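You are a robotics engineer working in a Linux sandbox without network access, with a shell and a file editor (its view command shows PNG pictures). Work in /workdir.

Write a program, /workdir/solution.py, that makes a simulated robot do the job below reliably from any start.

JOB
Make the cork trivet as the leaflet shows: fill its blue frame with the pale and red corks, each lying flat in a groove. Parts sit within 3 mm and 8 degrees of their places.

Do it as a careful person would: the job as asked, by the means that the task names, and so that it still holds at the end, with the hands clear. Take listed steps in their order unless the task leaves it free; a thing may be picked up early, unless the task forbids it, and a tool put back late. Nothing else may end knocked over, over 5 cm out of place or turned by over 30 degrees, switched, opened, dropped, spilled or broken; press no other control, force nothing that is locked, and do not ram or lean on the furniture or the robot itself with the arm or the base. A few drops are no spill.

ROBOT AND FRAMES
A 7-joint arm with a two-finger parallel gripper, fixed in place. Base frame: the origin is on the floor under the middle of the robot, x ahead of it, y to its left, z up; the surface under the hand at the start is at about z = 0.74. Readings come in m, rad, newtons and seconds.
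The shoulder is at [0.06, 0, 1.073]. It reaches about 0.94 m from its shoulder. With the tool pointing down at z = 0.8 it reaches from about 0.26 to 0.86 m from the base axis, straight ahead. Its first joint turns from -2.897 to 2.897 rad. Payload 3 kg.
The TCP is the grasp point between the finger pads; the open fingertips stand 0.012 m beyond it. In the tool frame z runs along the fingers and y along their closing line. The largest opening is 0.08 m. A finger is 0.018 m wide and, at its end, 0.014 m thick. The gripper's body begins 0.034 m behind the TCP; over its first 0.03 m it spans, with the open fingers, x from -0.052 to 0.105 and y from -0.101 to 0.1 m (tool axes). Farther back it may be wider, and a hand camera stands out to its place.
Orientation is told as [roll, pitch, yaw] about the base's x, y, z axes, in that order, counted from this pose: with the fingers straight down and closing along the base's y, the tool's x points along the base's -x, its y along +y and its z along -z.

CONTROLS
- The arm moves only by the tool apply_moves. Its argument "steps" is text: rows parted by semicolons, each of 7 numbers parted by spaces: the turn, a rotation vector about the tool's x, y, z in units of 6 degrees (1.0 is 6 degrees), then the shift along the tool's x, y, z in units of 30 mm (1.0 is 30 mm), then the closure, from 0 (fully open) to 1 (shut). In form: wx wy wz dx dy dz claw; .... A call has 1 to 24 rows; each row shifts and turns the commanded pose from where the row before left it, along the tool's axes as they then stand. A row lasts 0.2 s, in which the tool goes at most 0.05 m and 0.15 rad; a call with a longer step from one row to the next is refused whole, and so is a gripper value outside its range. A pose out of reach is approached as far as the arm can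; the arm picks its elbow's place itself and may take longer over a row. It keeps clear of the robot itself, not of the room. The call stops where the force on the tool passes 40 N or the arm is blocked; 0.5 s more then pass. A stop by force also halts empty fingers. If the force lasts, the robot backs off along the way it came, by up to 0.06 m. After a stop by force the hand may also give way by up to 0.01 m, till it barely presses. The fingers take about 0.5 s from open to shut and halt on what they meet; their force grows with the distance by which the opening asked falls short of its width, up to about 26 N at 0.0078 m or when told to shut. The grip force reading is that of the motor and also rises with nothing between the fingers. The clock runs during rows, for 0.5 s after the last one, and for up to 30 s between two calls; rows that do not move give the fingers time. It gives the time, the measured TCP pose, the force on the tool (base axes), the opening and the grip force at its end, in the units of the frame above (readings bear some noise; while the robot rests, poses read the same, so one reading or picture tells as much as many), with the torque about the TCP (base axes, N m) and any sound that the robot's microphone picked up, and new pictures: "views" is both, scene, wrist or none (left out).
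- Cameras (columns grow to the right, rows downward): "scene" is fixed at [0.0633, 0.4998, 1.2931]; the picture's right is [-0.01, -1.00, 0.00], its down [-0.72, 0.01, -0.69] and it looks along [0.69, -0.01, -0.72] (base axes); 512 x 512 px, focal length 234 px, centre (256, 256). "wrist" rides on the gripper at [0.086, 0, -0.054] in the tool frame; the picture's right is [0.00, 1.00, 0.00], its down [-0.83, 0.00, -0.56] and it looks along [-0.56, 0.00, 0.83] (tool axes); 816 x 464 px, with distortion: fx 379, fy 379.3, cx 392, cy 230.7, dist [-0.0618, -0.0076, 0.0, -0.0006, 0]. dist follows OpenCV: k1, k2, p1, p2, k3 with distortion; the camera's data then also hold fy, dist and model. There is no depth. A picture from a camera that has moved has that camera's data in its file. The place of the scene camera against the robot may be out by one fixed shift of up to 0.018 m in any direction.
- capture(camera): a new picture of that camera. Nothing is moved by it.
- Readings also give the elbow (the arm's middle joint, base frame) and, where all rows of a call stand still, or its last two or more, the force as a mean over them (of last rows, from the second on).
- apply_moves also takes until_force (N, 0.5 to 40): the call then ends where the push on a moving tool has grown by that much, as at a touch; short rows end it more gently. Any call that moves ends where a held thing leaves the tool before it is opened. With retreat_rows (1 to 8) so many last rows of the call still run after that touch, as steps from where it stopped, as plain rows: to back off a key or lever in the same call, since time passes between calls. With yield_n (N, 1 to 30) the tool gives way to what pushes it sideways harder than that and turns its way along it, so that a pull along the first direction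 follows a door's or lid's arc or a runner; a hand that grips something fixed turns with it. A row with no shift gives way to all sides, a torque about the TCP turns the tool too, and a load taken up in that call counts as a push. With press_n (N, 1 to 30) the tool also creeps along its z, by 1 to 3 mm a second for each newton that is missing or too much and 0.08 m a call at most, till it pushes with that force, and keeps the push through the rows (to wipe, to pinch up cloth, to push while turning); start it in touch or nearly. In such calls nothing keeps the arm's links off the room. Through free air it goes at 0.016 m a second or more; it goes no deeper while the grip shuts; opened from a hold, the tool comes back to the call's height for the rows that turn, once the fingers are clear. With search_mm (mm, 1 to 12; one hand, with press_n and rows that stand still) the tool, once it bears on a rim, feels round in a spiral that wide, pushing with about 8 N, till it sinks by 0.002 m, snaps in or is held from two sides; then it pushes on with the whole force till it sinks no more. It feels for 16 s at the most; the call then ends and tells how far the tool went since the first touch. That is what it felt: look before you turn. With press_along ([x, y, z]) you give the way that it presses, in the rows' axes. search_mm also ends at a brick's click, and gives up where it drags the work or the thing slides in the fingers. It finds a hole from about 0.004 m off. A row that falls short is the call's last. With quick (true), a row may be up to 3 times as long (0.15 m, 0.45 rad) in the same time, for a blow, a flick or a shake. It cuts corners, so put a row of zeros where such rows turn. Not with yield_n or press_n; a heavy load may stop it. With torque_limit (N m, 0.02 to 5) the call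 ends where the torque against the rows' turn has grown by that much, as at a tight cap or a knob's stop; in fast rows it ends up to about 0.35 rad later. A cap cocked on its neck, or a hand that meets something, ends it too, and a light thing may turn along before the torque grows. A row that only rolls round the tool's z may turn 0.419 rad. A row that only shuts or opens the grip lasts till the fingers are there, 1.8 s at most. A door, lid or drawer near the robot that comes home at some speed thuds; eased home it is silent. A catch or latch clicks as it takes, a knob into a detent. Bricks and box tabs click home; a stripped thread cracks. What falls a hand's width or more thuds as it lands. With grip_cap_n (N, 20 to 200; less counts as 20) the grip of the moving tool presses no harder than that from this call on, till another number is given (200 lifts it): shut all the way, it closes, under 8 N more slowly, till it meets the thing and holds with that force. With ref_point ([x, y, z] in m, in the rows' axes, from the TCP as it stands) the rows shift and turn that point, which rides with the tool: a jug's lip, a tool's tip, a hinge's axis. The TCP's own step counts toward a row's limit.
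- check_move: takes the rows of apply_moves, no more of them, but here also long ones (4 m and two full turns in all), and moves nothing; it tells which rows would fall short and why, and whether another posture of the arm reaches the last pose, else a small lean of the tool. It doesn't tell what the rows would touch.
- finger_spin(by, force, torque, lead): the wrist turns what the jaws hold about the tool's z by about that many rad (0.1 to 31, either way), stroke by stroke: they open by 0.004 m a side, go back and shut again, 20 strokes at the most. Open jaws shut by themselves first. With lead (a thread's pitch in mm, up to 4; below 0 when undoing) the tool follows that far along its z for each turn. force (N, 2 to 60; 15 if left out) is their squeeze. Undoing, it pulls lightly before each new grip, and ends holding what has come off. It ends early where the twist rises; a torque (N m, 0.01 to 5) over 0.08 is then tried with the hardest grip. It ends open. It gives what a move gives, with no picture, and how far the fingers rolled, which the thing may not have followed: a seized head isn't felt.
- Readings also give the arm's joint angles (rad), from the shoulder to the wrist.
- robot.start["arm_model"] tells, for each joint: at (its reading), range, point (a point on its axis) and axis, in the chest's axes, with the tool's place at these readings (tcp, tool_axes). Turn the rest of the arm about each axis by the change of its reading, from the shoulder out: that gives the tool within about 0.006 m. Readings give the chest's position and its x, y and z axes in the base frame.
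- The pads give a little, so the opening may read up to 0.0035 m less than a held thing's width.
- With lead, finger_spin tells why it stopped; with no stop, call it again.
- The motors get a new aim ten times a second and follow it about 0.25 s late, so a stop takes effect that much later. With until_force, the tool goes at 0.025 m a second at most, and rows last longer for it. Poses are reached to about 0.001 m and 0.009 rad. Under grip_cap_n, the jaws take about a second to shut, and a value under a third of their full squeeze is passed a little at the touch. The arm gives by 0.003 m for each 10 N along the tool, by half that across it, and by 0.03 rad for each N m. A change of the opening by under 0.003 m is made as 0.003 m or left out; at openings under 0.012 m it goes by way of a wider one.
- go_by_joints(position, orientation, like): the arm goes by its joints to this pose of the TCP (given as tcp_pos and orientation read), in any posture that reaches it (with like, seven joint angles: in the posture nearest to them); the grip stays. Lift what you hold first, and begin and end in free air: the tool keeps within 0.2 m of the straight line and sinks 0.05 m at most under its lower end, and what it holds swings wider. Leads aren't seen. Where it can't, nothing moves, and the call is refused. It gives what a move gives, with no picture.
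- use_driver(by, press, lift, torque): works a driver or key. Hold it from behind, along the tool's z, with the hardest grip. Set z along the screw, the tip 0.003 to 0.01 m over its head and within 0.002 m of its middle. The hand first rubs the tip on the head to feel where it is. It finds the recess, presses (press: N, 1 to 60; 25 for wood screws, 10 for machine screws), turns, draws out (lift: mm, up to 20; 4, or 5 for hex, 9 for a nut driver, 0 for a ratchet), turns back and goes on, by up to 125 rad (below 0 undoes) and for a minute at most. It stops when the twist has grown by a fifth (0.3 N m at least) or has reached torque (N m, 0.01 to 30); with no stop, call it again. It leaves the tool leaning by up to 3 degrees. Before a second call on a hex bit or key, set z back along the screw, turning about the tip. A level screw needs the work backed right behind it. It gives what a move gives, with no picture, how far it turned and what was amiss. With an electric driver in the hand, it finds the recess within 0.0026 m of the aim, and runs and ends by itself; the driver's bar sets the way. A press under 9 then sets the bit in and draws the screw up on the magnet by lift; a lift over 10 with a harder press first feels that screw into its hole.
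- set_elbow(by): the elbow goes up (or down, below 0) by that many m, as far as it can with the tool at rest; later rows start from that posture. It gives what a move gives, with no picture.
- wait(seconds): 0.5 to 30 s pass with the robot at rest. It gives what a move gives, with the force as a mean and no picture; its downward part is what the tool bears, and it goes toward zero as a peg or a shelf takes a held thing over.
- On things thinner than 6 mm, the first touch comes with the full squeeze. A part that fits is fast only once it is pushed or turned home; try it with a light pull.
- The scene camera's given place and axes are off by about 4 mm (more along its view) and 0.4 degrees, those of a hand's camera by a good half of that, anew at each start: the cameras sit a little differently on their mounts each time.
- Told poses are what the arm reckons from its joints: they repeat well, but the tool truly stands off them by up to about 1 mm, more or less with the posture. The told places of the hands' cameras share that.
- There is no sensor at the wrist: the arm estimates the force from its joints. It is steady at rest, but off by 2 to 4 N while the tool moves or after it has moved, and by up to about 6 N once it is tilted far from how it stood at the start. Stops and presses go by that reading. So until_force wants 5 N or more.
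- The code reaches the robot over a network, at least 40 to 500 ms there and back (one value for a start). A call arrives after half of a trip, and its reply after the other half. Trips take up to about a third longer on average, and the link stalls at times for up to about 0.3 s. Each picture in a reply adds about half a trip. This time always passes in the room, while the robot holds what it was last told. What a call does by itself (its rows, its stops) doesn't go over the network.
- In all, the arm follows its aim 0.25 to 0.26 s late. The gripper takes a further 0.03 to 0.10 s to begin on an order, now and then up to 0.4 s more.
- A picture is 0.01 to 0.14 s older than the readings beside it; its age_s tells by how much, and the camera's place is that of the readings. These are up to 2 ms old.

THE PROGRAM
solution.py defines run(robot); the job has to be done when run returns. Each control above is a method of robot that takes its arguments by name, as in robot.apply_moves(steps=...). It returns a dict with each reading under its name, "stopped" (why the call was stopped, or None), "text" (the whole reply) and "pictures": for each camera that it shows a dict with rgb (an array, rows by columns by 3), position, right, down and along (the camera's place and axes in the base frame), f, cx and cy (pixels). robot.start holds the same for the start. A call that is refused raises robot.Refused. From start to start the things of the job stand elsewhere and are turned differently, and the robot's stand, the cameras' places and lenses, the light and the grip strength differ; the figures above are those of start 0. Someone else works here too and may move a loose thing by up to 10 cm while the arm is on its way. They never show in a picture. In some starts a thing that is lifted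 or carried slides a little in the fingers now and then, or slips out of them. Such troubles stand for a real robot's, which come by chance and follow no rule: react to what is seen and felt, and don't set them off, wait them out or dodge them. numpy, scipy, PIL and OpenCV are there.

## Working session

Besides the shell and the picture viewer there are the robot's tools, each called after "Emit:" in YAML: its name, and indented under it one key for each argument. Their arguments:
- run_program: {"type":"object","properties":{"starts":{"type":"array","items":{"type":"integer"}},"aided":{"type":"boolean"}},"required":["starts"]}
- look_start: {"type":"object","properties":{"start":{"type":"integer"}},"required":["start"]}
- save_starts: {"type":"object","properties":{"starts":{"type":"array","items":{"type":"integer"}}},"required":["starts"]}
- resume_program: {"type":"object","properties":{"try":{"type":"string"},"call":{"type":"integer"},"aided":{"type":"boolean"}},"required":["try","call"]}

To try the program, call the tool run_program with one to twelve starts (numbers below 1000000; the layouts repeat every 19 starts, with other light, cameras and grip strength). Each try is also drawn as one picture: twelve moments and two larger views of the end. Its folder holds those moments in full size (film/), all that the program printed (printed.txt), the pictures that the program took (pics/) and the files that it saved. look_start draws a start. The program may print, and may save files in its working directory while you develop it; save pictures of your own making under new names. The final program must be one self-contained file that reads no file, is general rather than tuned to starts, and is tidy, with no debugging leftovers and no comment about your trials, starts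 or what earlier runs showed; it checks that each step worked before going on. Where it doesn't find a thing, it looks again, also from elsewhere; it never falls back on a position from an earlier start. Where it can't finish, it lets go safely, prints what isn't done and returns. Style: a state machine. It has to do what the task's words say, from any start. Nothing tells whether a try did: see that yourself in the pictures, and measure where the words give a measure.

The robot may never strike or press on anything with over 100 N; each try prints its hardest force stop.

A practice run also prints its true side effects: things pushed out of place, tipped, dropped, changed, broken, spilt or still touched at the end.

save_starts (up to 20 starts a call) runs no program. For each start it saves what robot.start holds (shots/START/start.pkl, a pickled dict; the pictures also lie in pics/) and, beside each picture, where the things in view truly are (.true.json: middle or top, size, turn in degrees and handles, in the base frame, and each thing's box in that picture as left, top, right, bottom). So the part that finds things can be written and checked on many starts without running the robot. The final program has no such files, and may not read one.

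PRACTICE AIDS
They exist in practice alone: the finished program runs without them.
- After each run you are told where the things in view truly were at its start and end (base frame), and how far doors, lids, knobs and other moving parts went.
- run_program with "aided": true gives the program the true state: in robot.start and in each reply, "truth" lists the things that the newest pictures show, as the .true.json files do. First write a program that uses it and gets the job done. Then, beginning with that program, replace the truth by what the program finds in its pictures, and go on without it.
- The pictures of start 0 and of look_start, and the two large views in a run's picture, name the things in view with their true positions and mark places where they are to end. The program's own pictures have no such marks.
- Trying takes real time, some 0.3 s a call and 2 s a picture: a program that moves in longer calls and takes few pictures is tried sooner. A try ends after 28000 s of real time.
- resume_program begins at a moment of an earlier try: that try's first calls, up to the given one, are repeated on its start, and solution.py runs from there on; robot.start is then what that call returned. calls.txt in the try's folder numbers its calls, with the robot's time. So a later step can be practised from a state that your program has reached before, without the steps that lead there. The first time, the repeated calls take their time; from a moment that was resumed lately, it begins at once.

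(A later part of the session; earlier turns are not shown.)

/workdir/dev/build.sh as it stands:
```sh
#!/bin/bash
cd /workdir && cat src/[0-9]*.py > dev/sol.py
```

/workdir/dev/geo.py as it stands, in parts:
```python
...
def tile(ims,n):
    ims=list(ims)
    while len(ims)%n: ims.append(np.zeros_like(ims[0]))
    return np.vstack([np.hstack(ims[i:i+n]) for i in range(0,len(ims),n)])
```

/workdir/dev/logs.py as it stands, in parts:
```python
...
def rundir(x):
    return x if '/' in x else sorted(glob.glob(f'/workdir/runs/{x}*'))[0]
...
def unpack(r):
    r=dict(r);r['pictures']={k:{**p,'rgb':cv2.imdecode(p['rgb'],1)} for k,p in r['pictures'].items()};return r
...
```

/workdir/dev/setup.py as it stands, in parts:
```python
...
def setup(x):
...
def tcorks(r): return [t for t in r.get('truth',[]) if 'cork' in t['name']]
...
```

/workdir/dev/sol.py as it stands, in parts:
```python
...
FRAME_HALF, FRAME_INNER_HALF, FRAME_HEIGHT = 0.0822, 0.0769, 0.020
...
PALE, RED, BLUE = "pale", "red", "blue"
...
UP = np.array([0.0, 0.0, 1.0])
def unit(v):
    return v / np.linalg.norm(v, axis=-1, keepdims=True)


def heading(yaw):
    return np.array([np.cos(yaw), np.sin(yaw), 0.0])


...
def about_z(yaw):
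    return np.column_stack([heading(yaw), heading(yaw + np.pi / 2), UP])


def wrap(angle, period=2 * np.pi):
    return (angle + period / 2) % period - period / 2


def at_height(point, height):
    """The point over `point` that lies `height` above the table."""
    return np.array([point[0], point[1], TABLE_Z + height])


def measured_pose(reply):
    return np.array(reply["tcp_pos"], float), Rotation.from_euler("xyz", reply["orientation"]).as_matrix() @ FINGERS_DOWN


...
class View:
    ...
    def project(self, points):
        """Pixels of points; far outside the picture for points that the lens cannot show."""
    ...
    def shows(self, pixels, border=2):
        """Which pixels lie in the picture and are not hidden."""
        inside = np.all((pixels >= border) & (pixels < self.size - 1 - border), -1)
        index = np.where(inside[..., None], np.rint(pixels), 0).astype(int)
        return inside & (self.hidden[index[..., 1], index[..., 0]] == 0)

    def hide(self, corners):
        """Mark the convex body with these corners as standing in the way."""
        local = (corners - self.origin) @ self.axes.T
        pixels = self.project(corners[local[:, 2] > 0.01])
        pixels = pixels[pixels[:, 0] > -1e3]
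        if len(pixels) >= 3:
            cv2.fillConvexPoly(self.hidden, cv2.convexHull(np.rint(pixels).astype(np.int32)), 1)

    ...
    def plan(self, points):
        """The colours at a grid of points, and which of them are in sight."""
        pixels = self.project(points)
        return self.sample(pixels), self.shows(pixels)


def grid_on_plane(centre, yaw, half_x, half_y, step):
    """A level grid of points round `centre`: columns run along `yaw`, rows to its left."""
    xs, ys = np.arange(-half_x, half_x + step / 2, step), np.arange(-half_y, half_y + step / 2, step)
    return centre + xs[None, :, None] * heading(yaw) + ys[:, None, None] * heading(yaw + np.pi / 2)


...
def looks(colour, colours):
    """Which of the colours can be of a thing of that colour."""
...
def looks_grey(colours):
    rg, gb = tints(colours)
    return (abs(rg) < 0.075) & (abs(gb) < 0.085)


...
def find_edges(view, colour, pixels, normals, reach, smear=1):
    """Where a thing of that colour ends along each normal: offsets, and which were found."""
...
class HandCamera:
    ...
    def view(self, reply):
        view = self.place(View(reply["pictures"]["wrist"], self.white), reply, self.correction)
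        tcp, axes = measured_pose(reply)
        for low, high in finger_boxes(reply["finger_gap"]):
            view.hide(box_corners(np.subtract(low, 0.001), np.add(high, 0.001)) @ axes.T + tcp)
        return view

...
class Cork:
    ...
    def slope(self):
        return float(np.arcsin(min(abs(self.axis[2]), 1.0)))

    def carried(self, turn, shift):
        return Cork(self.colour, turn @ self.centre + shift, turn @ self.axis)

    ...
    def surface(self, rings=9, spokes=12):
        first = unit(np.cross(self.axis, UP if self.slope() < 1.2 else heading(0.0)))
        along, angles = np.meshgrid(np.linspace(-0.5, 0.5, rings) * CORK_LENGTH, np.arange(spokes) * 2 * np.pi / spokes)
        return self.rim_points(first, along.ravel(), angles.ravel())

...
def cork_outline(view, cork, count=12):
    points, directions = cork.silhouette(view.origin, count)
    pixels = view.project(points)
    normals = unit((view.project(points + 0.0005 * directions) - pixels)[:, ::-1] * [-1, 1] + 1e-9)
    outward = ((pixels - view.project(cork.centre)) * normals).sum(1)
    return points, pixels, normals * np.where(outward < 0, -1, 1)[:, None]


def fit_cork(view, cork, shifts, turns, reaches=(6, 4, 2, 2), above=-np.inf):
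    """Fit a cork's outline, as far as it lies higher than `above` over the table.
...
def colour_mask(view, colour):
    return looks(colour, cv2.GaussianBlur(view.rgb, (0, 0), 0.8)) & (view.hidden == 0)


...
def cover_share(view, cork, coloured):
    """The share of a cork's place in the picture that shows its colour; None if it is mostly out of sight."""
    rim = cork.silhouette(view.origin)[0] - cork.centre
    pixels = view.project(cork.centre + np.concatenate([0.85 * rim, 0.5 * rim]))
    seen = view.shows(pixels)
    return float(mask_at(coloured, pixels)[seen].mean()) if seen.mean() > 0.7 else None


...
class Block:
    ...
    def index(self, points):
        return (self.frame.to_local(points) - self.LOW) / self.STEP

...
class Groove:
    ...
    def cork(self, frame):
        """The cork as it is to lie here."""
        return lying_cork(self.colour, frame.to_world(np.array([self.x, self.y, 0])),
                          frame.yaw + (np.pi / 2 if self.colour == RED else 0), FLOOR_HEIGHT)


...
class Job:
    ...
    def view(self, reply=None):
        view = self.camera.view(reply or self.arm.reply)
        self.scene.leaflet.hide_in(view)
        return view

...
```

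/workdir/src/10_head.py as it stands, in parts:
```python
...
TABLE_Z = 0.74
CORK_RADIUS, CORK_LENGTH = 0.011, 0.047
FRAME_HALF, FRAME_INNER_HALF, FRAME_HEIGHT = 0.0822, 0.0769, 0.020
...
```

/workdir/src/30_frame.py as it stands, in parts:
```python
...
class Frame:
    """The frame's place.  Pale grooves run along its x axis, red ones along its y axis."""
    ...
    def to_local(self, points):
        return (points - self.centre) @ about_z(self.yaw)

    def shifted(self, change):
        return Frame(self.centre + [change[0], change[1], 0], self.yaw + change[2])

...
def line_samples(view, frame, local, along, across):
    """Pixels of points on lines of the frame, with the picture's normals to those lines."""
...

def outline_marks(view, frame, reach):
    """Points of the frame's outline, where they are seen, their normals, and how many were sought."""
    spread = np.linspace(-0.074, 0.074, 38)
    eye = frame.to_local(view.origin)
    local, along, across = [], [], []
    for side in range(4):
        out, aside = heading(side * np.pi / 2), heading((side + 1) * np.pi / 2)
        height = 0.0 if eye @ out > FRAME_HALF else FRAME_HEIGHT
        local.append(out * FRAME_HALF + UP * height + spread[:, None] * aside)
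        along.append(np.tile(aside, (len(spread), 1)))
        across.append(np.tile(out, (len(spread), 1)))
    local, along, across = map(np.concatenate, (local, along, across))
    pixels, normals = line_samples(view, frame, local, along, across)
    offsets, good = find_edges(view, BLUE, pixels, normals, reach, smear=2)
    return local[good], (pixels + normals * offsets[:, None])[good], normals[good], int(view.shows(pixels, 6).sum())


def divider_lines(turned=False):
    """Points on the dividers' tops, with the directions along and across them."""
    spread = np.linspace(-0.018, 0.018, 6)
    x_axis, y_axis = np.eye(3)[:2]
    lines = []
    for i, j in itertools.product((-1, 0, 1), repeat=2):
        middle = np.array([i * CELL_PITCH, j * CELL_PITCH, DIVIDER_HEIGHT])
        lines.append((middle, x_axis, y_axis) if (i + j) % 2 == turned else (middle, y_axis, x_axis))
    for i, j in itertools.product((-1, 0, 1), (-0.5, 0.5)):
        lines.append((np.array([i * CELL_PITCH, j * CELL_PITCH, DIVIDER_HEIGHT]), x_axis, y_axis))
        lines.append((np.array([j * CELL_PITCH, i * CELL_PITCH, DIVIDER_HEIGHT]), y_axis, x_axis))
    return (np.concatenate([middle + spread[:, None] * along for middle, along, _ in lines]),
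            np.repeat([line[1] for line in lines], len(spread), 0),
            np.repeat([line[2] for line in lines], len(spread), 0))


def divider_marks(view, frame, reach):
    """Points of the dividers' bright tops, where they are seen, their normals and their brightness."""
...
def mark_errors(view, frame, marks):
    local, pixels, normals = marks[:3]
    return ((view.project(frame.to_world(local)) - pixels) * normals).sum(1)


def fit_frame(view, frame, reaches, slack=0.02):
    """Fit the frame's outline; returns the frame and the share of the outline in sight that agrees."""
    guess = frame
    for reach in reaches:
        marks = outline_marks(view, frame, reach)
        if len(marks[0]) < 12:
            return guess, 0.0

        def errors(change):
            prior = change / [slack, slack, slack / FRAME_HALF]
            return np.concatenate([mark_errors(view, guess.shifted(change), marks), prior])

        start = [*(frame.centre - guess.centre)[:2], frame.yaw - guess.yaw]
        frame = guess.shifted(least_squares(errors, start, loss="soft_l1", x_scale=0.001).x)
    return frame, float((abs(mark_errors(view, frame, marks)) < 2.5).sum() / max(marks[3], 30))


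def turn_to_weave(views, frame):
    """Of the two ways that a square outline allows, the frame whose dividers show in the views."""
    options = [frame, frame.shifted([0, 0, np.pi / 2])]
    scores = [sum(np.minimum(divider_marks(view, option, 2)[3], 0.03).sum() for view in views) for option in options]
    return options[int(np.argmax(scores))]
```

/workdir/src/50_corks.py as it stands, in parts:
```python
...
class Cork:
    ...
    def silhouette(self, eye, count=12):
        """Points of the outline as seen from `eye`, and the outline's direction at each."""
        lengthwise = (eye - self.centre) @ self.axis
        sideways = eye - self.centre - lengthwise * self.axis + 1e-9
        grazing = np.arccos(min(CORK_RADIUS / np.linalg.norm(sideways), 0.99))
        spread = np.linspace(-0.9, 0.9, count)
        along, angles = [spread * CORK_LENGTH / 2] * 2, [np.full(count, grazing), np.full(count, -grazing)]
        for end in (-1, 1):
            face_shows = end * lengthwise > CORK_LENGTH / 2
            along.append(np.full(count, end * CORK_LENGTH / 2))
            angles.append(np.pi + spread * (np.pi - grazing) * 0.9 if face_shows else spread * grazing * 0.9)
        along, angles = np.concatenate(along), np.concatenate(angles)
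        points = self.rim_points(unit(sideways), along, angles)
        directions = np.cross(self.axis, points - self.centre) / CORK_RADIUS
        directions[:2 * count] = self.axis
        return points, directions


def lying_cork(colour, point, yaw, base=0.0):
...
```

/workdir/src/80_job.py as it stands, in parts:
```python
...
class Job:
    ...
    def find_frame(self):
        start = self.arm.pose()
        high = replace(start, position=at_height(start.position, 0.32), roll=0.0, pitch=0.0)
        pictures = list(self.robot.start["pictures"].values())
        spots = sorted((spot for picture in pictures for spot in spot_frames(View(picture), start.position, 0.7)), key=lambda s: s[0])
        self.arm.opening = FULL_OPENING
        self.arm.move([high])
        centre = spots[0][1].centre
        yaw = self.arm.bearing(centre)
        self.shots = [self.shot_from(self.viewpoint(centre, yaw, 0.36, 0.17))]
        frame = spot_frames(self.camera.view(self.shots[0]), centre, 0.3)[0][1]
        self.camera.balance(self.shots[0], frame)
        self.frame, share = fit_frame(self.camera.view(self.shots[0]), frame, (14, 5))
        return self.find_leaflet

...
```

View /workdir/my/a.png

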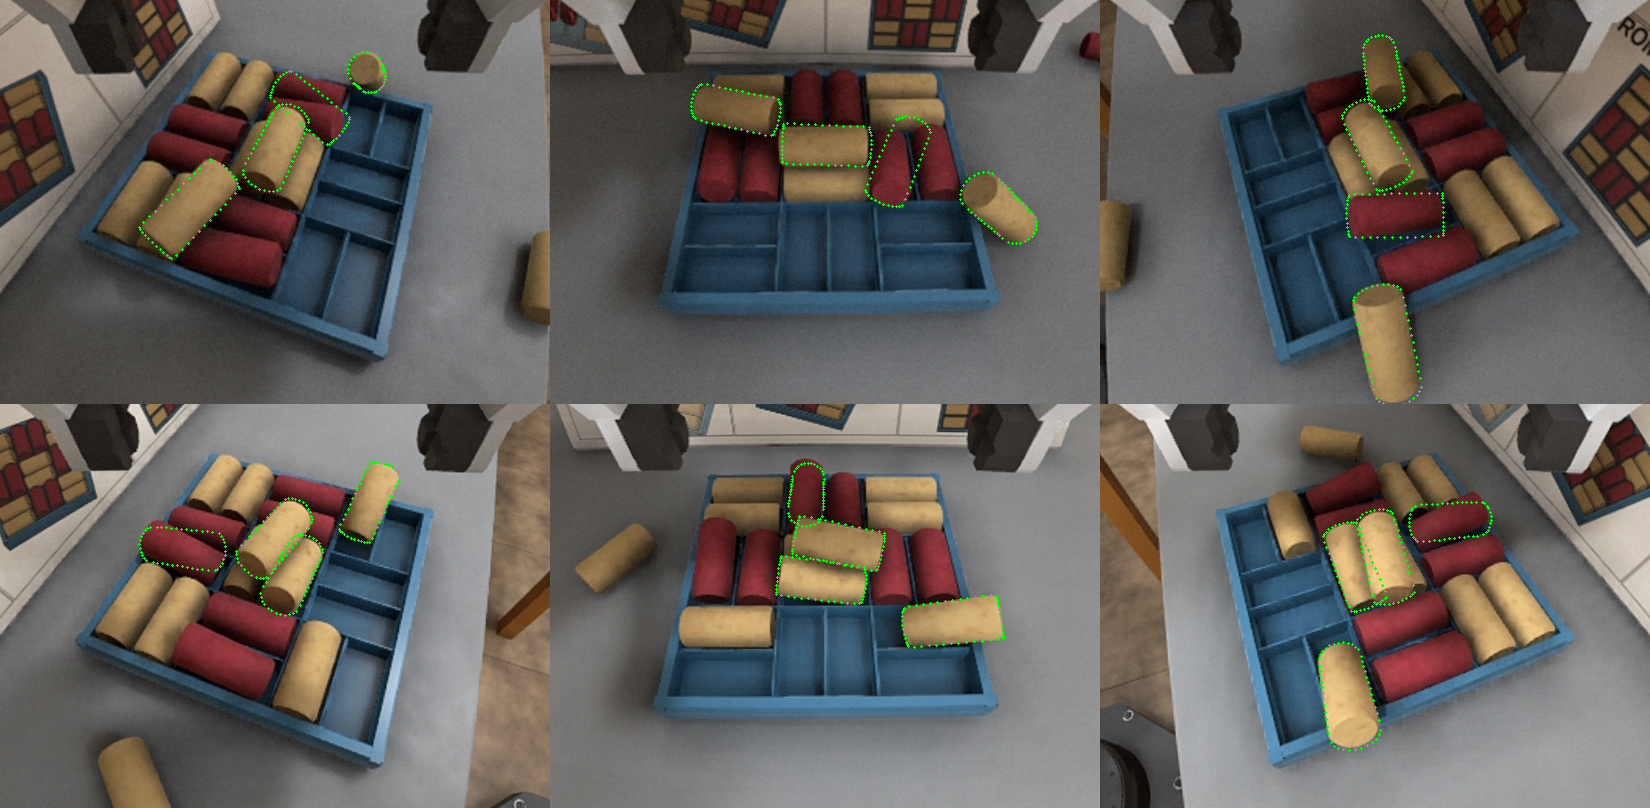

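```bash
cd /workdir && cat > dev/t_seat.py <<'EOF'
from setup import *
import copy,re
def hyp(c):
    out=[(c,0)]
    for s in (1,-1):
        ax=S.unit(s*c.axis*np.cos(.26)+S.UP*np.sin(.26))
        out.append((S.Cork(c.colour,c.centre+s*c.axis*.002+S.UP*.0055,ax),s))
    return out
def seat(v,c,others):
    v=copy.copy(v);v.hidden=v.hidden.copy()
    for o in others:
        if np.linalg.norm(o.centre-v.origin)<np.linalg.norm(c.centre-v.origin) and o.colour==c.colour: v.hide(o.surface(2,16))
    side=np.cross(S.UP,c.axis);R=[]
    for h,s in hyp(c):
        f,a,i=S.fit_cork(v,h,[c.axis*(.002 if s else .001),side*.0007],[S.UP*.02],(8,5,3,2),above=.0185)
        d=f.centre-h.centre
        R.append((a,i,d@c.axis*1e3,d@side*1e3,S.cover_share(v,f,S.colour_mask(v,c.colour))))
    return R
rows=[]
for run in ('009_start1','009_start7','008_start8','008_start4','008_start5'):
    L,j=setup(run);sc=j.scene
    I=[int(m.group(1)) for l in open(rundir(run)+'/trace.txt') if (m:=re.match(r'\[(\d+)\] lay',l))]
    for k,i in enumerate(I):
        i+=2;r=unpack(L[i][2]);v=j.view(r);g=sc.grooves[k]
        f,sh=S.fit_frame(v,sc.frame,(6,3,2),slack=.001);c=g.cork(f)
        R=seat(v,c,[x.cork(f) for x in sc.grooves[:k]])
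        t=min(tcorks(r),key=lambda t:np.linalg.norm(c.centre-t['centre']));e=np.linalg.norm(c.centre-t['centre'])
        state='?' if e>.015 else 'FLAT' if t['centre'][2]<.7595 else 'PROP'
        if e>.015 and '008' in run: state='FLAT'
        m=R[0][0]-max(R[1][0],R[2][0])
        rows.append((state,m,run,i,c.colour,'S' if r['finger_gap']<.04 else 'E',R,sh))
for st in ('PROP','?','FLAT'):
    for x in sorted([r for r in rows if r[0]==st],key=lambda r:r[1])[:(12 if st=='FLAT' else 99)]:
        print(x[0],f'{x[1]:.2f}',*x[2:6],' | '.join(f'{a:.2f} {i:.2f} {l:.1f} {s:.1f}' for a,i,l,s,cs in x[6]),f'fr {x[7]:.2f}')
F=np.array([r[6][0][:4] for r in rows if r[0]=='FLAT']);print(len(F),F.min(0).round(2),F.max(0).round(2),F.std(0).round(2))
EOF
cd dev; python3 t_seat.py
```

```text
PROP -0.77 009_start1 26 pale E 0.16 0.67 1.6 0.6 | 0.92 0.81 1.3 -1.4 | 0.18 0.81 1.8 -0.2 fr 0.98
PROP -0.66 009_start1 132 red E 0.19 0.67 -2.8 -0.4 | 0.18 0.81 -1.7 -0.5 | 0.85 0.81 -2.8 0.1 fr 0.92
PROP -0.63 009_start1 89 pale E 0.34 0.67 -2.5 0.4 | 0.46 0.81 -2.7 -0.4 | 0.97 0.81 -0.6 0.0 fr 0.84
PROP -0.61 009_start1 47 pale E 0.19 0.67 1.4 0.1 | 0.79 0.81 0.3 0.7 | 0.38 0.81 2.7 -1.3 fr 0.79
PROP -0.59 009_start7 47 pale E 0.28 0.67 1.6 0.2 | 0.87 0.79 1.6 -0.9 | 0.29 0.79 3.9 -0.9 fr 0.89
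PROP -0.58 009_start7 68 red S 0.42 0.75 0.1 -0.2 | 1.00 0.75 0.1 -0.7 | 0.52 1.00 3.5 -0.5 fr 0.84
PROP -0.55 009_start7 26 pale E 0.34 0.67 3.8 0.1 | 0.90 0.81 2.2 0.0 | 0.15 0.81 2.3 -0.7 fr 0.65
PROP -0.55 009_start7 89 pale E 0.34 0.67 -3.4 0.3 | 0.31 0.81 -4.0 -0.4 | 0.90 0.81 -1.9 1.4 fr 0.77
PROP -0.23 009_start1 59 red S 0.75 0.75 0.1 0.6 | 0.56 0.52 -0.0 1.0 | 0.98 1.00 1.4 1.0 fr 0.86
PROP -0.15 008_start5 44 pale S 0.56 0.75 -2.2 0.6 | 0.28 0.75 -0.3 0.3 | 0.71 1.00 0.7 0.6 fr 0.92
? -0.62 009_start1 110 red E 0.28 0.67 -2.0 -0.2 | 0.23 0.81 -3.8 0.7 | 0.90 0.81 -1.9 1.4 fr 0.89
? -0.55 009_start7 110 red E 0.34 0.67 2.5 0.2 | 0.90 0.81 0.9 0.1 | 0.31 0.81 3.3 0.1 fr 0.76
? -0.32 009_start7 132 red E 0.38 0.67 1.4 -0.1 | 0.69 0.81 0.6 0.0 | 0.36 0.81 2.3 -0.3 fr 0.77
? 0.49 009_start1 123 red E 0.88 0.67 0.5 -0.3 | 0.38 0.81 -1.6 1.1 | 0.36 0.81 2.2 1.0 fr 0.85
? 0.63 009_start7 122 red E 0.94 0.67 -0.2 -0.7 | 0.31 0.81 -2.1 -0.0 | 0.23 0.81 1.5 0.2 fr 0.84
FLAT 0.06 009_start1 68 red S 0.83 0.75 -1.3 -0.3 | 0.59 0.56 -0.3 -0.1 | 0.77 1.00 -0.1 0.0 fr 0.78
FLAT 0.16 008_start4 62 red S 0.89 0.75 -1.1 0.1 | 0.50 0.75 0.2 0.0 | 0.73 1.00 0.1 0.1 fr 0.84
FLAT 0.20 008_start4 53 red S 0.89 0.75 -1.3 -0.6 | 0.44 0.75 -0.0 -0.3 | 0.69 1.00 -0.0 -0.2 fr 0.89
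FLAT 0.20 008_start5 35 pale S 0.89 0.75 -1.3 -0.8 | 0.52 0.69 -0.1 -0.7 | 0.69 1.00 -0.1 -0.6 fr 0.93
FLAT 0.22 008_start8 63 red S 0.97 0.75 -1.0 0.2 | 0.47 0.75 0.1 0.4 | 0.75 1.00 0.2 0.4 fr 0.84
FLAT 0.26 008_start8 53 red S 0.97 0.75 -1.0 -0.5 | 0.42 0.75 0.3 -0.3 | 0.71 1.00 0.2 -0.3 fr 0.88
FLAT 0.28 009_start1 38 pale E 0.75 0.67 -0.3 0.4 | 0.47 0.67 -1.8 -1.1 | 0.38 0.67 1.3 -1.1 fr 0.90
FLAT 0.31 008_start4 153 pale S 0.97 0.75 -0.6 1.1 | 0.42 0.75 -0.0 0.8 | 0.67 1.00 0.5 0.7 fr 0.71
FLAT 0.33 009_start7 59 red S 1.00 0.75 -1.3 -0.7 | 0.44 0.75 0.8 -0.6 | 0.67 1.00 -0.1 -0.5 fr 0.86
FLAT 0.35 008_start8 17 pale E 0.83 0.62 -0.0 -0.1 | 0.32 0.77 -1.6 -1.5 | 0.48 0.60 1.8 -0.5 fr 1.00
FLAT 0.37 008_start8 26 pale E 0.91 0.67 -0.2 0.9 | 0.54 0.81 -2.0 -0.6 | 0.46 0.81 1.7 -0.4 fr 0.99
FLAT 0.38 008_start8 135 pale E 0.91 0.67 -0.1 -0.8 | 0.53 0.79 -2.0 -0.9 | 0.45 0.79 1.8 -1.2 fr 0.75
64 [ 0.75  0.62 -1.33 -1.  ] [1.   0.75 0.67 1.54] [0.06 0.03 0.45 0.61]
```

```bash
cd /workdir && cat > dev/t_aim.py <<'EOF'
from setup import *
import copy,re
rows=[]
for run in ('009_start1','009_start7','008_start8','008_start4','008_start5'):
    L,j=setup(run);sc=j.scene
    tf=[t for t in L[0][2]['truth'] if 'frame' in t['name']][0]
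    TF=S.Frame(S.at_height(tf['centre'],0),sc.frame.yaw+S.wrap(np.radians(tf['yaw'])-sc.frame.yaw,np.pi/2))
    print(run,'calib frame err',((sc.frame.centre-TF.centre)@S.about_z(sc.table.yaw)*1e3).round(1)[:2],round(np.degrees(sc.frame.yaw-TF.yaw),1))
    I=[int(m.group(1)) for l in open(rundir(run)+'/trace.txt') if (m:=re.match(r'\[(\d+)\] aim',l))]
    for k,i in enumerate(I[:18 if '008' in run else 12]):
        r=unpack(L[i][2]);v=j.view(r);g=sc.grooves[k];tcp,ax=S.measured_pose(r);side=r['finger_gap']<.03
        if abs(ax[2,2])<.999: continue
        c=S.Cork(g.colour,np.array([0,0,.009 if side else .017]),np.array([1.,0,0] if side else [0,1.,0])).carried(ax,tcp)
        f,a,ins=S.fit_cork(v,c,[.0015*ax[:,0],.0004*ax[:,2]],[.01*ax[:,1]],(10,6,3,2))
        t=min(tcorks(r),key=lambda t:np.linalg.norm(c.centre-t['centre']))
        if np.linalg.norm(c.centre-t['centre'])>.01: continue
        v.hide(f.surface(2,24))
        for x in sc.grooves[:k]: v.hide(x.cork(sc.frame).surface(2,16))
        fb,sh=S.fit_frame(v,sc.frame,(8,4,2),slack=.002)
        m=S.divider_marks(v,fb,3);e=S.mark_errors(v,fb,m)
        o=S.outline_marks(v,fb,2);M=[np.concatenate(p) for p in zip(o[:3],m)]
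        w=1/(1+(np.linalg.norm(M[0][:,:2]-[g.x,g.y],axis=1)/.05)**2)
        fc=fb.shifted(S.least_squares(lambda d:np.r_[S.mark_errors(v,fb.shifted(d),M)*w,d/[.002,.002,.02]],[0,0,0],loss='cauchy',f_scale=.5,x_scale=.001).x)
        E=lambda p:(p@ax*1e3)[:2]*[-1,1]
        gt=g.cork(TF).centre
        rows.append((side,*E(f.centre-t['centre']),*E(c.centre-t['centre']),*E(g.cork(sc.frame).centre-gt),*E(g.cork(fb).centre-gt),*E(g.cork(fc).centre-gt),(f.centre-t['centre'])[2]*1e3,a))
        if side: print('  ',i,np.round(rows[-1][1:],1))
R=np.array(rows,float);np.set_printoptions(suppress=True,linewidth=150)
print('cols: fit(fwd,y) nominal(fwd,y) calib(fwd,y) outline(fwd,y) both(fwd,y) z agree')
for s in (0,1): X=R[R[:,0]==s,1:];print(s,len(X),X.mean(0).round(2),'\n    ',X.std(0).round(2))
for n,c in (('calib',5),('outline',7),('both',9)):
    d=R[:,c:c+2]-R[:,1:3];print(n,'rel',d[R[:,0]==0].mean(0).round(2),d[R[:,0]==0].std(0).round(2),d[R[:,0]==1].mean(0).round(2),d[R[:,0]==1].std(0).round(2))
EOF
cd dev; python3 t_aim.py; python3 logs.py show 008_start5 "[32,41,44]" 2
```

```text
009_start1 calib frame err [-1.6  0.2] 0.8
   56 [ 0.9 -0.1  0.8 -0.1 -1.4  0.9 -0.1  0.2 -0.3  0.4  0.5  0.8]
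   65 [ 1.2  0.   0.3  0.  -1.7  0.9 -0.2  0.7 -0.1  0.5 -0.1  0.7]
009_start7 calib frame err [-1.1 -0.6] 0.1
   56 [ 0.9 -0.5  0.5 -0.5 -1.1 -0.5 -0.8  0.1 -0.8 -0.  -0.2  1. ]
   65 [ 1.1 -0.3  0.3 -0.3 -1.2 -0.5 -1.1 -0.4 -1.1 -0.3 -0.9  0.9]
008_start8 calib frame err [ 0.  -0.2] -0.6
   50 [ 3.6  0.2  0.6  0.2 -0.1 -0.7  0.9 -0.4  0.9 -0.4 -1.7  0.9]
   60 [ 2.5 -0.6  1.2 -0.6  0.2 -0.7  1.  -0.2  0.8 -0.1  0.4  0.9]
008_start4 calib frame err [-0.1 -0.6] -0.4
   50 [ 1.  -0.2  0.7 -0.2 -0.2 -0.9 -0.9 -0.6 -0.5 -0.6 -0.1  0.8]
   150 [ 2.4 -0.1  0.5 -0.1  0.1 -0.5 -0.8 -0.9 -0.7 -0.9 -1.   0.7]
008_start5 calib frame err [-0.5  0.3] -0.1
   32 [ 1.1  0.1  0.5  0.1 -0.4  0.1  0.  -0.2  0.2 -0.2  0.1  0.7]
   41 [ 1.4  0.1  0.   0.1 -0.5  0.1 -0.2 -0.4 -0.  -0.3 -1.1  0.8]
cols: fit(fwd,y) nominal(fwd,y) calib(fwd,y) outline(fwd,y) both(fwd,y) z agree
0 52 [ 0.14 -0.2   0.08 -0.2  -0.34 -0.26  0.06 -0.22  0.07 -0.22 -0.15  0.67] 
     [1.29 0.34 0.75 0.34 0.69 0.59 0.91 0.48 0.8  0.47 0.48 0.18]
1 10 [ 1.61 -0.14  0.53 -0.14 -0.62 -0.18 -0.22 -0.21 -0.16 -0.19 -0.4   0.83] 
     [0.84 0.25 0.29 0.25 0.64 0.64 0.67 0.43 0.62 0.4  0.67 0.1 ]
calib rel [-0.48 -0.06] [1.32 0.62] [-2.24 -0.04] [0.65 0.58]
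outline rel [-0.08 -0.02] [1.21 0.52] [-1.84 -0.07] [0.64 0.5 ]
both rel [-0.07 -0.01] [1.21 0.53] [-1.78 -0.05] [0.65 0.48]
```

View /workdir/my/a.png

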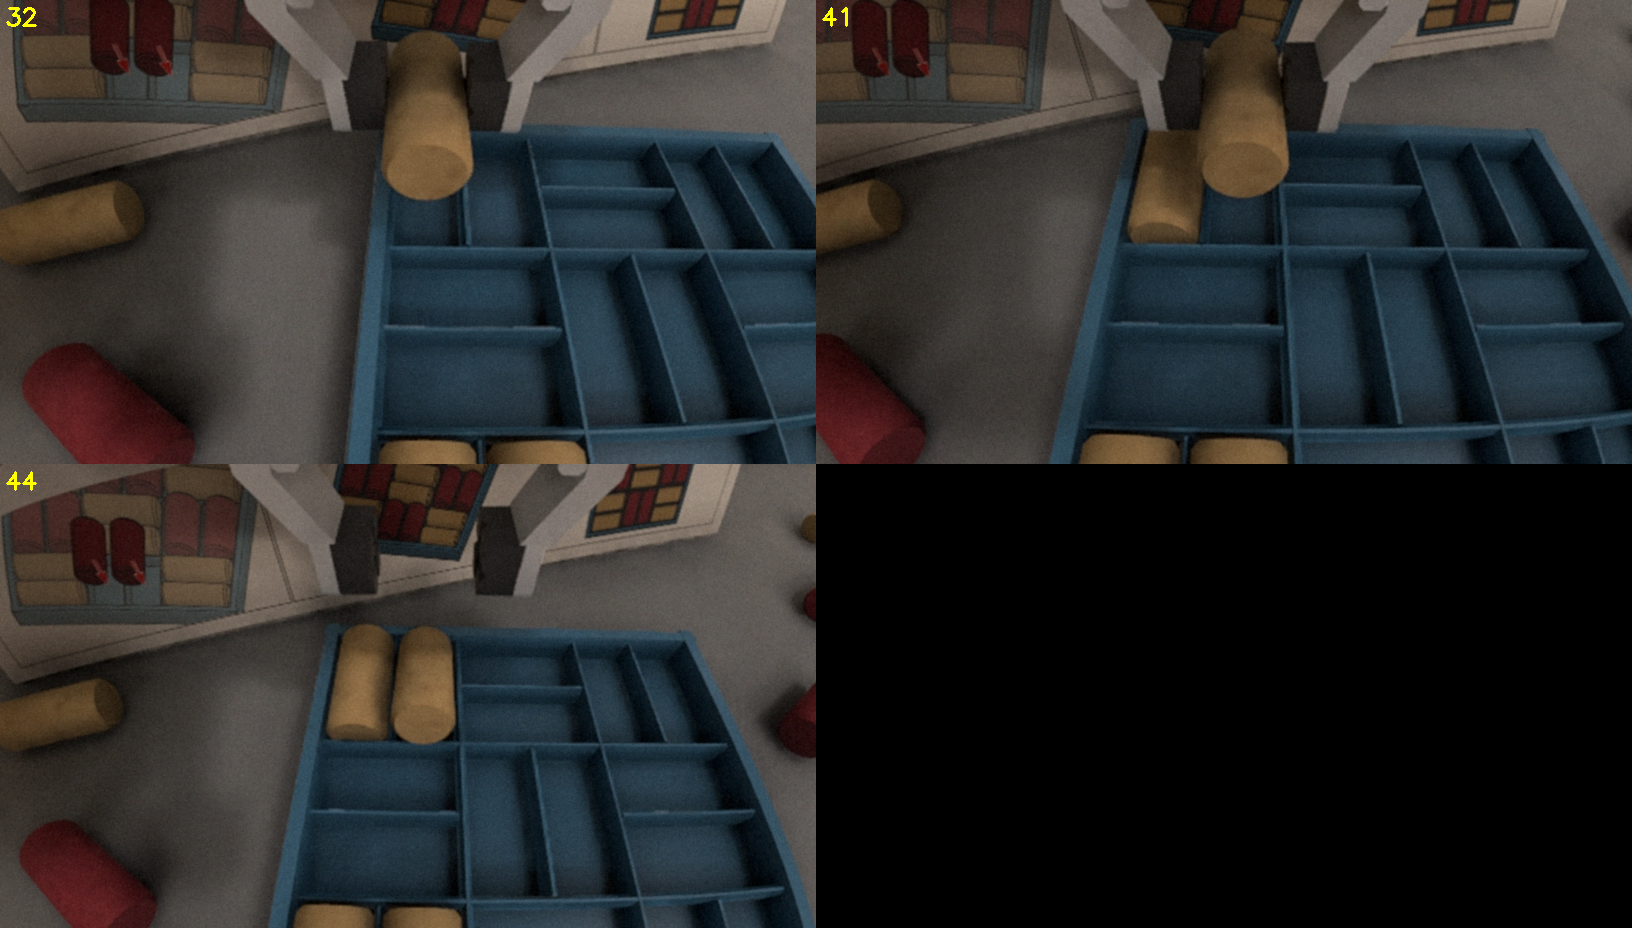

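```bash
cd /workdir/dev && cat > t_zoom.py <<'EOF'
from setup import *
L,j=setup('008_start5')
ims=[]
for i,side in ((23,0),(32,1),(27,2)):
    r=unpack(L[i][2]);v=j.camera.view(r);tcp,ax=S.measured_pose(r)
    c=S.Cork('pale',np.array([0,0,[.017,.009,.064][side]]),np.array([1.,0,0] if side else [0,1.,0])).carried(ax,tcp)
    p=S.cork_outline(v,c,20)[1];m=v.project(c.centre).round().astype(int);x0,y0=m[0]-105,min(m[1]-105,464-210)
    im=cv2.resize((v.rgb*1.4).clip(0,255).astype('uint8')[y0:y0+210,x0:x0+210,::-1],None,fx=2.6,fy=2.6,interpolation=cv2.INTER_CUBIC)
    for q in p: cv2.circle(im,tuple(np.rint((q-[x0,y0]+.5)*2.6-.5).astype(int).tolist()),1,(0,255,0),-1)
    ims.append(im)
cv2.imwrite('/workdir/my/a.png',tile(ims,3))
EOF
python3 t_zoom.py
```

```text
(no output)
```

View /workdir/my/a.png

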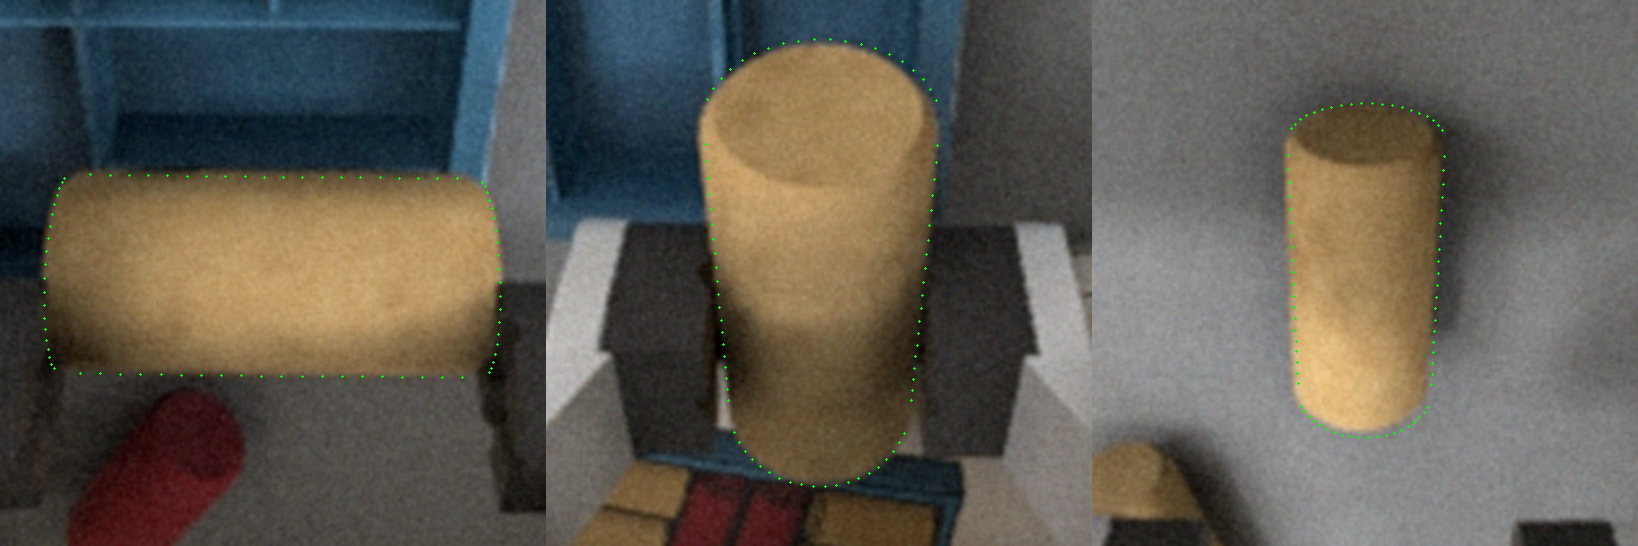

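```bash
cd /workdir && python3 - <<'EOF'
def sub(path,a,b,n=1):
    s=open(path).read();assert s.count(a)>=1,(path,a);open(path,'w').write(s.replace(a,b,n))
sub('src/10_head.py','CORK_RADIUS, CORK_LENGTH = 0.011, 0.047','CORK_RADIUS, CORK_LENGTH, CORK_CHAMFER = 0.011, 0.047, 0.0012')
sub('src/50_corks.py','''        directions[:2 * count] = self.axis
        return points, directions''','''        directions[:2 * count] = self.axis
        endways = abs(unit(np.cross(directions, points - eye)) @ self.axis) > np.sqrt(0.5)
        inward = np.where(endways[:, None], np.cross(self.axis, directions), -np.sign(along)[:, None] * self.axis)
        return points + CORK_CHAMFER * inward, directions''')
sub('dev/t_aim.py',"f,a,ins=S.fit_cork(v,c,","f,a,ins=S.fit_cork(j.camera.view(r),c,")
sub('dev/t_aim.py',"if side: print('  ',i,np.round(rows[-1][1:],1))","if side: print('  ',i,np.round(rows[-1][1:],1),round(ins,2))")
EOF
dev/build.sh; cd dev; python3 t_aim.py; python3 t_seat.py | awk '{print $1,$2,$5,$6,$7}' | tr '\n' ';'
```

```text
009_start1 calib frame err [-1.6  0.2] 0.8
   56 [-0.2 -0.1  0.8 -0.1 -1.4  0.9 -0.1  0.2 -0.3  0.4  0.7  0.8] 0.58
   65 [ 0.1  0.   0.3  0.  -1.7  0.9 -0.2  0.7 -0.1  0.5  0.3  0.7] 0.54
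009_start7 calib frame err [-1.1 -0.6] 0.1
   56 [-0.2 -0.5  0.5 -0.5 -1.1 -0.5 -0.8  0.1 -0.8 -0.  -0.2  0.9] 0.56
   65 [-0.1 -0.3  0.3 -0.3 -1.2 -0.5 -1.1 -0.4 -1.1 -0.3 -0.6  0.9] 0.54
008_start8 calib frame err [ 0.  -0.2] -0.6
   50 [ 2.2  0.2  0.6  0.2 -0.1 -0.7  0.9 -0.4  0.9 -0.4 -1.1  0.9] 0.54
   60 [ 1.4 -0.6  1.2 -0.6  0.2 -0.7  1.  -0.2  0.8 -0.1  0.3  0.9] 0.54
008_start4 calib frame err [-0.1 -0.6] -0.4
   50 [ 0.  -0.2  0.7 -0.2 -0.2 -0.9 -0.9 -0.6 -0.5 -0.6 -0.4  0.8] 0.56
   150 [ 1.  -0.1  0.5 -0.1  0.1 -0.5 -0.8 -0.9 -0.7 -0.9 -0.3  0.8] 0.54
008_start5 calib frame err [-0.5  0.3] -0.1
   32 [-0.   0.1  0.5  0.1 -0.4  0.1  0.  -0.2  0.2 -0.2  0.4  0.9] 0.56
   41 [ 0.2  0.1  0.   0.1 -0.5  0.1 -0.2 -0.4 -0.  -0.3 -0.7  0.5] 0.54
cols: fit(fwd,y) nominal(fwd,y) calib(fwd,y) outline(fwd,y) both(fwd,y) z agree
0 52 [-0.05 -0.2   0.08 -0.2  -0.34 -0.26  0.06 -0.23  0.07 -0.22  0.14  0.76] 
     [0.9  0.34 0.75 0.34 0.69 0.59 0.91 0.48 0.8  0.47 0.5  0.2 ]
1 10 [ 0.43 -0.14  0.53 -0.14 -0.62 -0.18 -0.22 -0.21 -0.16 -0.19 -0.17  0.8 ] 
     [0.78 0.25 0.29 0.25 0.64 0.64 0.67 0.43 0.62 0.4  0.54 0.12]
calib rel [-0.29 -0.06] [0.87 0.62] [-1.06 -0.04] [0.58 0.58]
outline rel [ 0.11 -0.02] [0.97 0.52] [-0.66 -0.07] [0.57 0.5 ]
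both rel [ 0.12 -0.02] [0.92 0.53] [-0.6  -0.06] [0.58 0.48]
PROP -0.75 pale E 0.25;PROP -0.72 pale E 0.28;PROP -0.67 pale E 0.25;PROP -0.57 pale E 0.22;PROP -0.53 red S 0.47;PROP -0.51 pale E 0.28;PROP -0.49 red E 0.25;PROP -0.46 pale E 0.28;PROP -0.39 pale S 0.53;PROP -0.04 red S 0.75;? -0.72 red E 0.28;? -0.46 red E 0.31;? -0.45 red E 0.38;? 0.29 red E 0.78;? 0.56 red E 0.97;FLAT -0.01 red S 0.78;FLAT 0.10 red S 0.89;FLAT 0.10 pale E 0.69;FLAT 0.11 pale E 0.66;FLAT 0.15 red S 0.92;FLAT 0.18 pale E 0.72;FLAT 0.19 pale S 0.86;FLAT 0.21 pale E 0.75;FLAT 0.22 pale E 0.77;FLAT 0.22 red S 0.97;FLAT 0.23 pale E 0.69;FLAT 0.23 pale E 0.72;64 [ -0.92 -1.05] [1.;
```

```bash
cd /workdir && python3 - <<'EOF'
s=open('src/30_frame.py').read()
a=s.index('def outline_marks(');b=s.index('def divider_lines(')
s=s[:a]+'''def outline_marks(view, frame, reach):
    """Points of the frame's outline, where they are seen, their normals, and which were in sight and found."""
    spread = np.linspace(-0.074, 0.074, 38)
    eye = frame.to_local(view.origin)
    local, along, across = [], [], []
    for side in range(4):
        out, aside = heading(side * np.pi / 2), heading((side + 1) * np.pi / 2)
        height = 0.0 if eye @ out > FRAME_HALF else FRAME_HEIGHT
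        local.append(out * FRAME_HALF + UP * height + spread[:, None] * aside)
        along.append(np.tile(aside, (len(spread), 1)))
        across.append(np.tile(out, (len(spread), 1)))
    local, along, across = map(np.concatenate, (local, along, across))
    pixels, normals = line_samples(view, frame, local, along, across)
    offsets, found = find_edges(view, BLUE, pixels, normals, reach, smear=2)
    in_sight = view.shows(pixels - 4 * normals, 3) & view.shows(pixels + 4 * normals, 3)
    return local[found], (pixels + normals * offsets[:, None])[found], normals[found], in_sight, found


'''+s[b:]
a=s.index('def fit_frame(');b=s.index('def turn_to_weave(')
s=s[:a]+'''def fit_frame(views, guess, reaches, slack=0.02):
    """Fit the frame's outline; `slack` is how far off the guess is likely to be."""
    change = np.zeros(3)
    for reach in reaches:
        marks = [outline_marks(view, guess.shifted(change), reach) for view in views]

        def errors(values):
            return np.concatenate([*(mark_errors(view, guess.shifted(values), found) for view, found in zip(views, marks)),
                                   values / [slack, slack, slack / FRAME_HALF]])

        change = least_squares(errors, change, loss="soft_l1", x_scale=0.001).x
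    return guess.shifted(change)


def outline_share(views, frame):
    """The share of the frame's outline that shows where it should, on the worst side that is in sight."""
    sought, found = np.zeros(4), np.zeros(4)
    for view in views:
        in_sight, seen = outline_marks(view, frame, 4)[3:]
        sought += in_sight.reshape(4, -1).sum(1)
        found += (in_sight & seen).reshape(4, -1).sum(1)
    return float((found / np.maximum(sought, 1))[sought >= 12].min(initial=1.0))


def seek_frame(views, old):
    """The frame, empty or not, somewhere near its old place: the square with most blue and least grey."""
    step, options = 0.003, []
    side = round(2 * FRAME_HALF / step)
    for yaw in old.yaw + np.radians(np.arange(-45, 45, 3)):
        grid = grid_on_plane(at_height(old.centre, FRAME_HEIGHT * 0.7), yaw, 0.24, 0.24, step)
        votes = sum(in_sight * (1.0 * looks(BLUE, colours) - looks_grey(colours)) for colours, in_sight in (v.plan(grid) for v in views))
        scores = cv2.blur(votes, (side, side), borderType=cv2.BORDER_CONSTANT)
        options.append((scores.max(), Frame(at_height(grid.reshape(-1, 3)[np.argmax(scores)], 0), yaw)))
    return fit_frame(views, max(options, key=lambda option: option[0])[1], (16, 8, 4, 2))


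'''+s[b:]
open('src/30_frame.py','w').write(s)
s=open('src/80_job.py').read()
s=s.replace("self.frame, share = fit_frame(self.camera.view(self.shots[0]), frame, (14, 5))","self.frame = fit_frame([self.camera.view(self.shots[0])], frame, (14, 5))")
open('src/80_job.py','w').write(s)
EOF
dev/build.sh; cd dev; cat > t_side.py <<'EOF'
from setup import *
import re,time
np.set_printoptions(suppress=True,linewidth=150)
rng=np.random.default_rng(0);H=[]
for run in ('008_start8','008_start4','008_start5'):
    L,j=setup(run);sc=j.scene;lines=open(rundir(run)+'/trace.txt').read().split('\n')
    ev=[(int(m.group(1)),m.group(2)) for l in lines if (m:=re.match(r'\[(\d+)\] (aim|grip|lay)',l))]
    k=0;out={'aim':[],'grip':[],'lay':[]};mv=[];sk=[]
    for i,kind in ev:
        if kind=='lay': i+=2;k+=1
        r=unpack(L[i][2]);v=j.view(r);tcp,ax=S.measured_pose(r)
        if kind=='aim':
            side=r['finger_gap']<.03;g=sc.grooves[k]
            c=S.Cork(g.colour,np.array([0,0,.009 if side else .017]),np.array([1.,0,0] if side else [0,1.,0])).carried(ax,tcp)
            t=min(tcorks(r),key=lambda t:np.linalg.norm(c.centre-t['centre']))
            if np.linalg.norm(c.centre-t['centre'])<.01 and abs(ax[2,2])>.999:
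                row=[side]
                for sz,sp in ((.0004,.01),(.003,.1)):
                    f,a,ins=S.fit_cork(j.camera.view(r),c,[.003*ax[:,0],sz*ax[:,2]],[sp*ax[:,1]],(10,6,3,2))
                    row+=[*((f.centre-t['centre'])@ax*1e3)[[0,2]],np.degrees(f.slope()),a]
                H.append(row)
            raw=j.view(r);raw.hide(c.surface(2,24));v.hide(c.surface(2,24))
        for x in sc.grooves[:k]: v.hide(x.cork(sc.frame).surface(2,16))
        f=S.fit_frame([v],sc.frame,(8,4,2),.002);out[kind].append(S.outline_share([v],f))
        if kind=='aim':
            d=S.heading(rng.uniform(0,7))*rng.uniform(.01,.1);g0=sc.frame.shifted([d[0],d[1],rng.normal(0,.1)])
            v=j.view(r);v.hide(c.surface(2,24))
            for x in sc.grooves[:k]: v.hide(x.cork(g0).surface(2,16))
            mv.append(S.outline_share([v],S.fit_frame([v],g0,(8,4,2),.002)))
            if k%3==0:
                f=S.seek_frame([raw],g0);sk.append((np.linalg.norm(f.centre-sc.frame.centre)*1e3,S.outline_share([raw],f)))
    print(run,{k:np.sort(x)[:6].round(2) for k,x in out.items()},'moved',np.sort(mv)[-4:].round(2),'seek',np.round(sk,1).tolist())
H=np.array(H,float)
for s in (0,1): X=H[H[:,0]==s,1:];print(s,len(X),X.mean(0).round(2),X.std(0).round(2),abs(X).max(0).round(1),X[:,[3,7]].min(0))
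EOF
python3 t_side.py
```

```text
008_start8 {'aim': array([0.48, 0.5 , 0.7 , 0.89, 0.89, 0.92]), 'grip': array([0.59, 0.65, 0.68, 0.71, 0.71, 0.83]), 'lay': array([0.66, 0.71, 0.76, 0.79, 0.89, 0.89])} moved [0.   0.   0.   0.32] seek [[0.9, 1.0], [1.1, 0.6], [0.7, 0.2], [0.6, 0.6], [1.0, 0.3], [7.7, 0.0]]
008_start4 {'aim': array([0.69, 0.77, 0.83, 0.85, 0.96, 0.96]), 'grip': array([0.04, 0.18, 0.83, 1.  , 1.  , 1.  ]), 'lay': array([0.64, 0.75, 0.79, 0.82, 0.83, 0.9 ])} moved [0.12 0.13 0.34 0.5 ] seek [[0.4, 1.0], [0.1, 0.5], [0.3, 0.2], [0.4, 0.6], [0.1, 0.3], [1.0, 0.2]]
008_start5 {'aim': array([0.61, 0.68, 0.75, 0.75, 0.79, 0.81]), 'grip': array([0.04, 0.23, 0.32, 0.69, 0.83, 0.96]), 'lay': array([0.68, 0.76, 0.78, 0.79, 0.83, 0.84])} moved [0.23 0.47 0.5  0.53] seek [[0.7, 1.0], [0.5, 1.0], [27.1, 0.9], [1.6, 0.9], [0.4, 0.8], [1.1, 0.8]]
0 38 [-0.09 -0.1   0.12  0.77  0.28 -0.52  0.12  0.8 ] [0.79 0.53 0.09 0.21 0.62 0.6  0.09 0.2 ] [2.1 1.4 0.3 1.  1.5 1.8 0.3 1. ] [0.375  0.4375]
1 6 [-0.81  0.33  0.46  0.8  -0.38 -0.09  0.6   0.83] [0.85 0.56 0.31 0.13 0.78 0.66 0.5  0.08] [2.3 1.2 1.1 0.9 1.3 1.1 1.4 1. ] [0.53846154 0.69230769]
```

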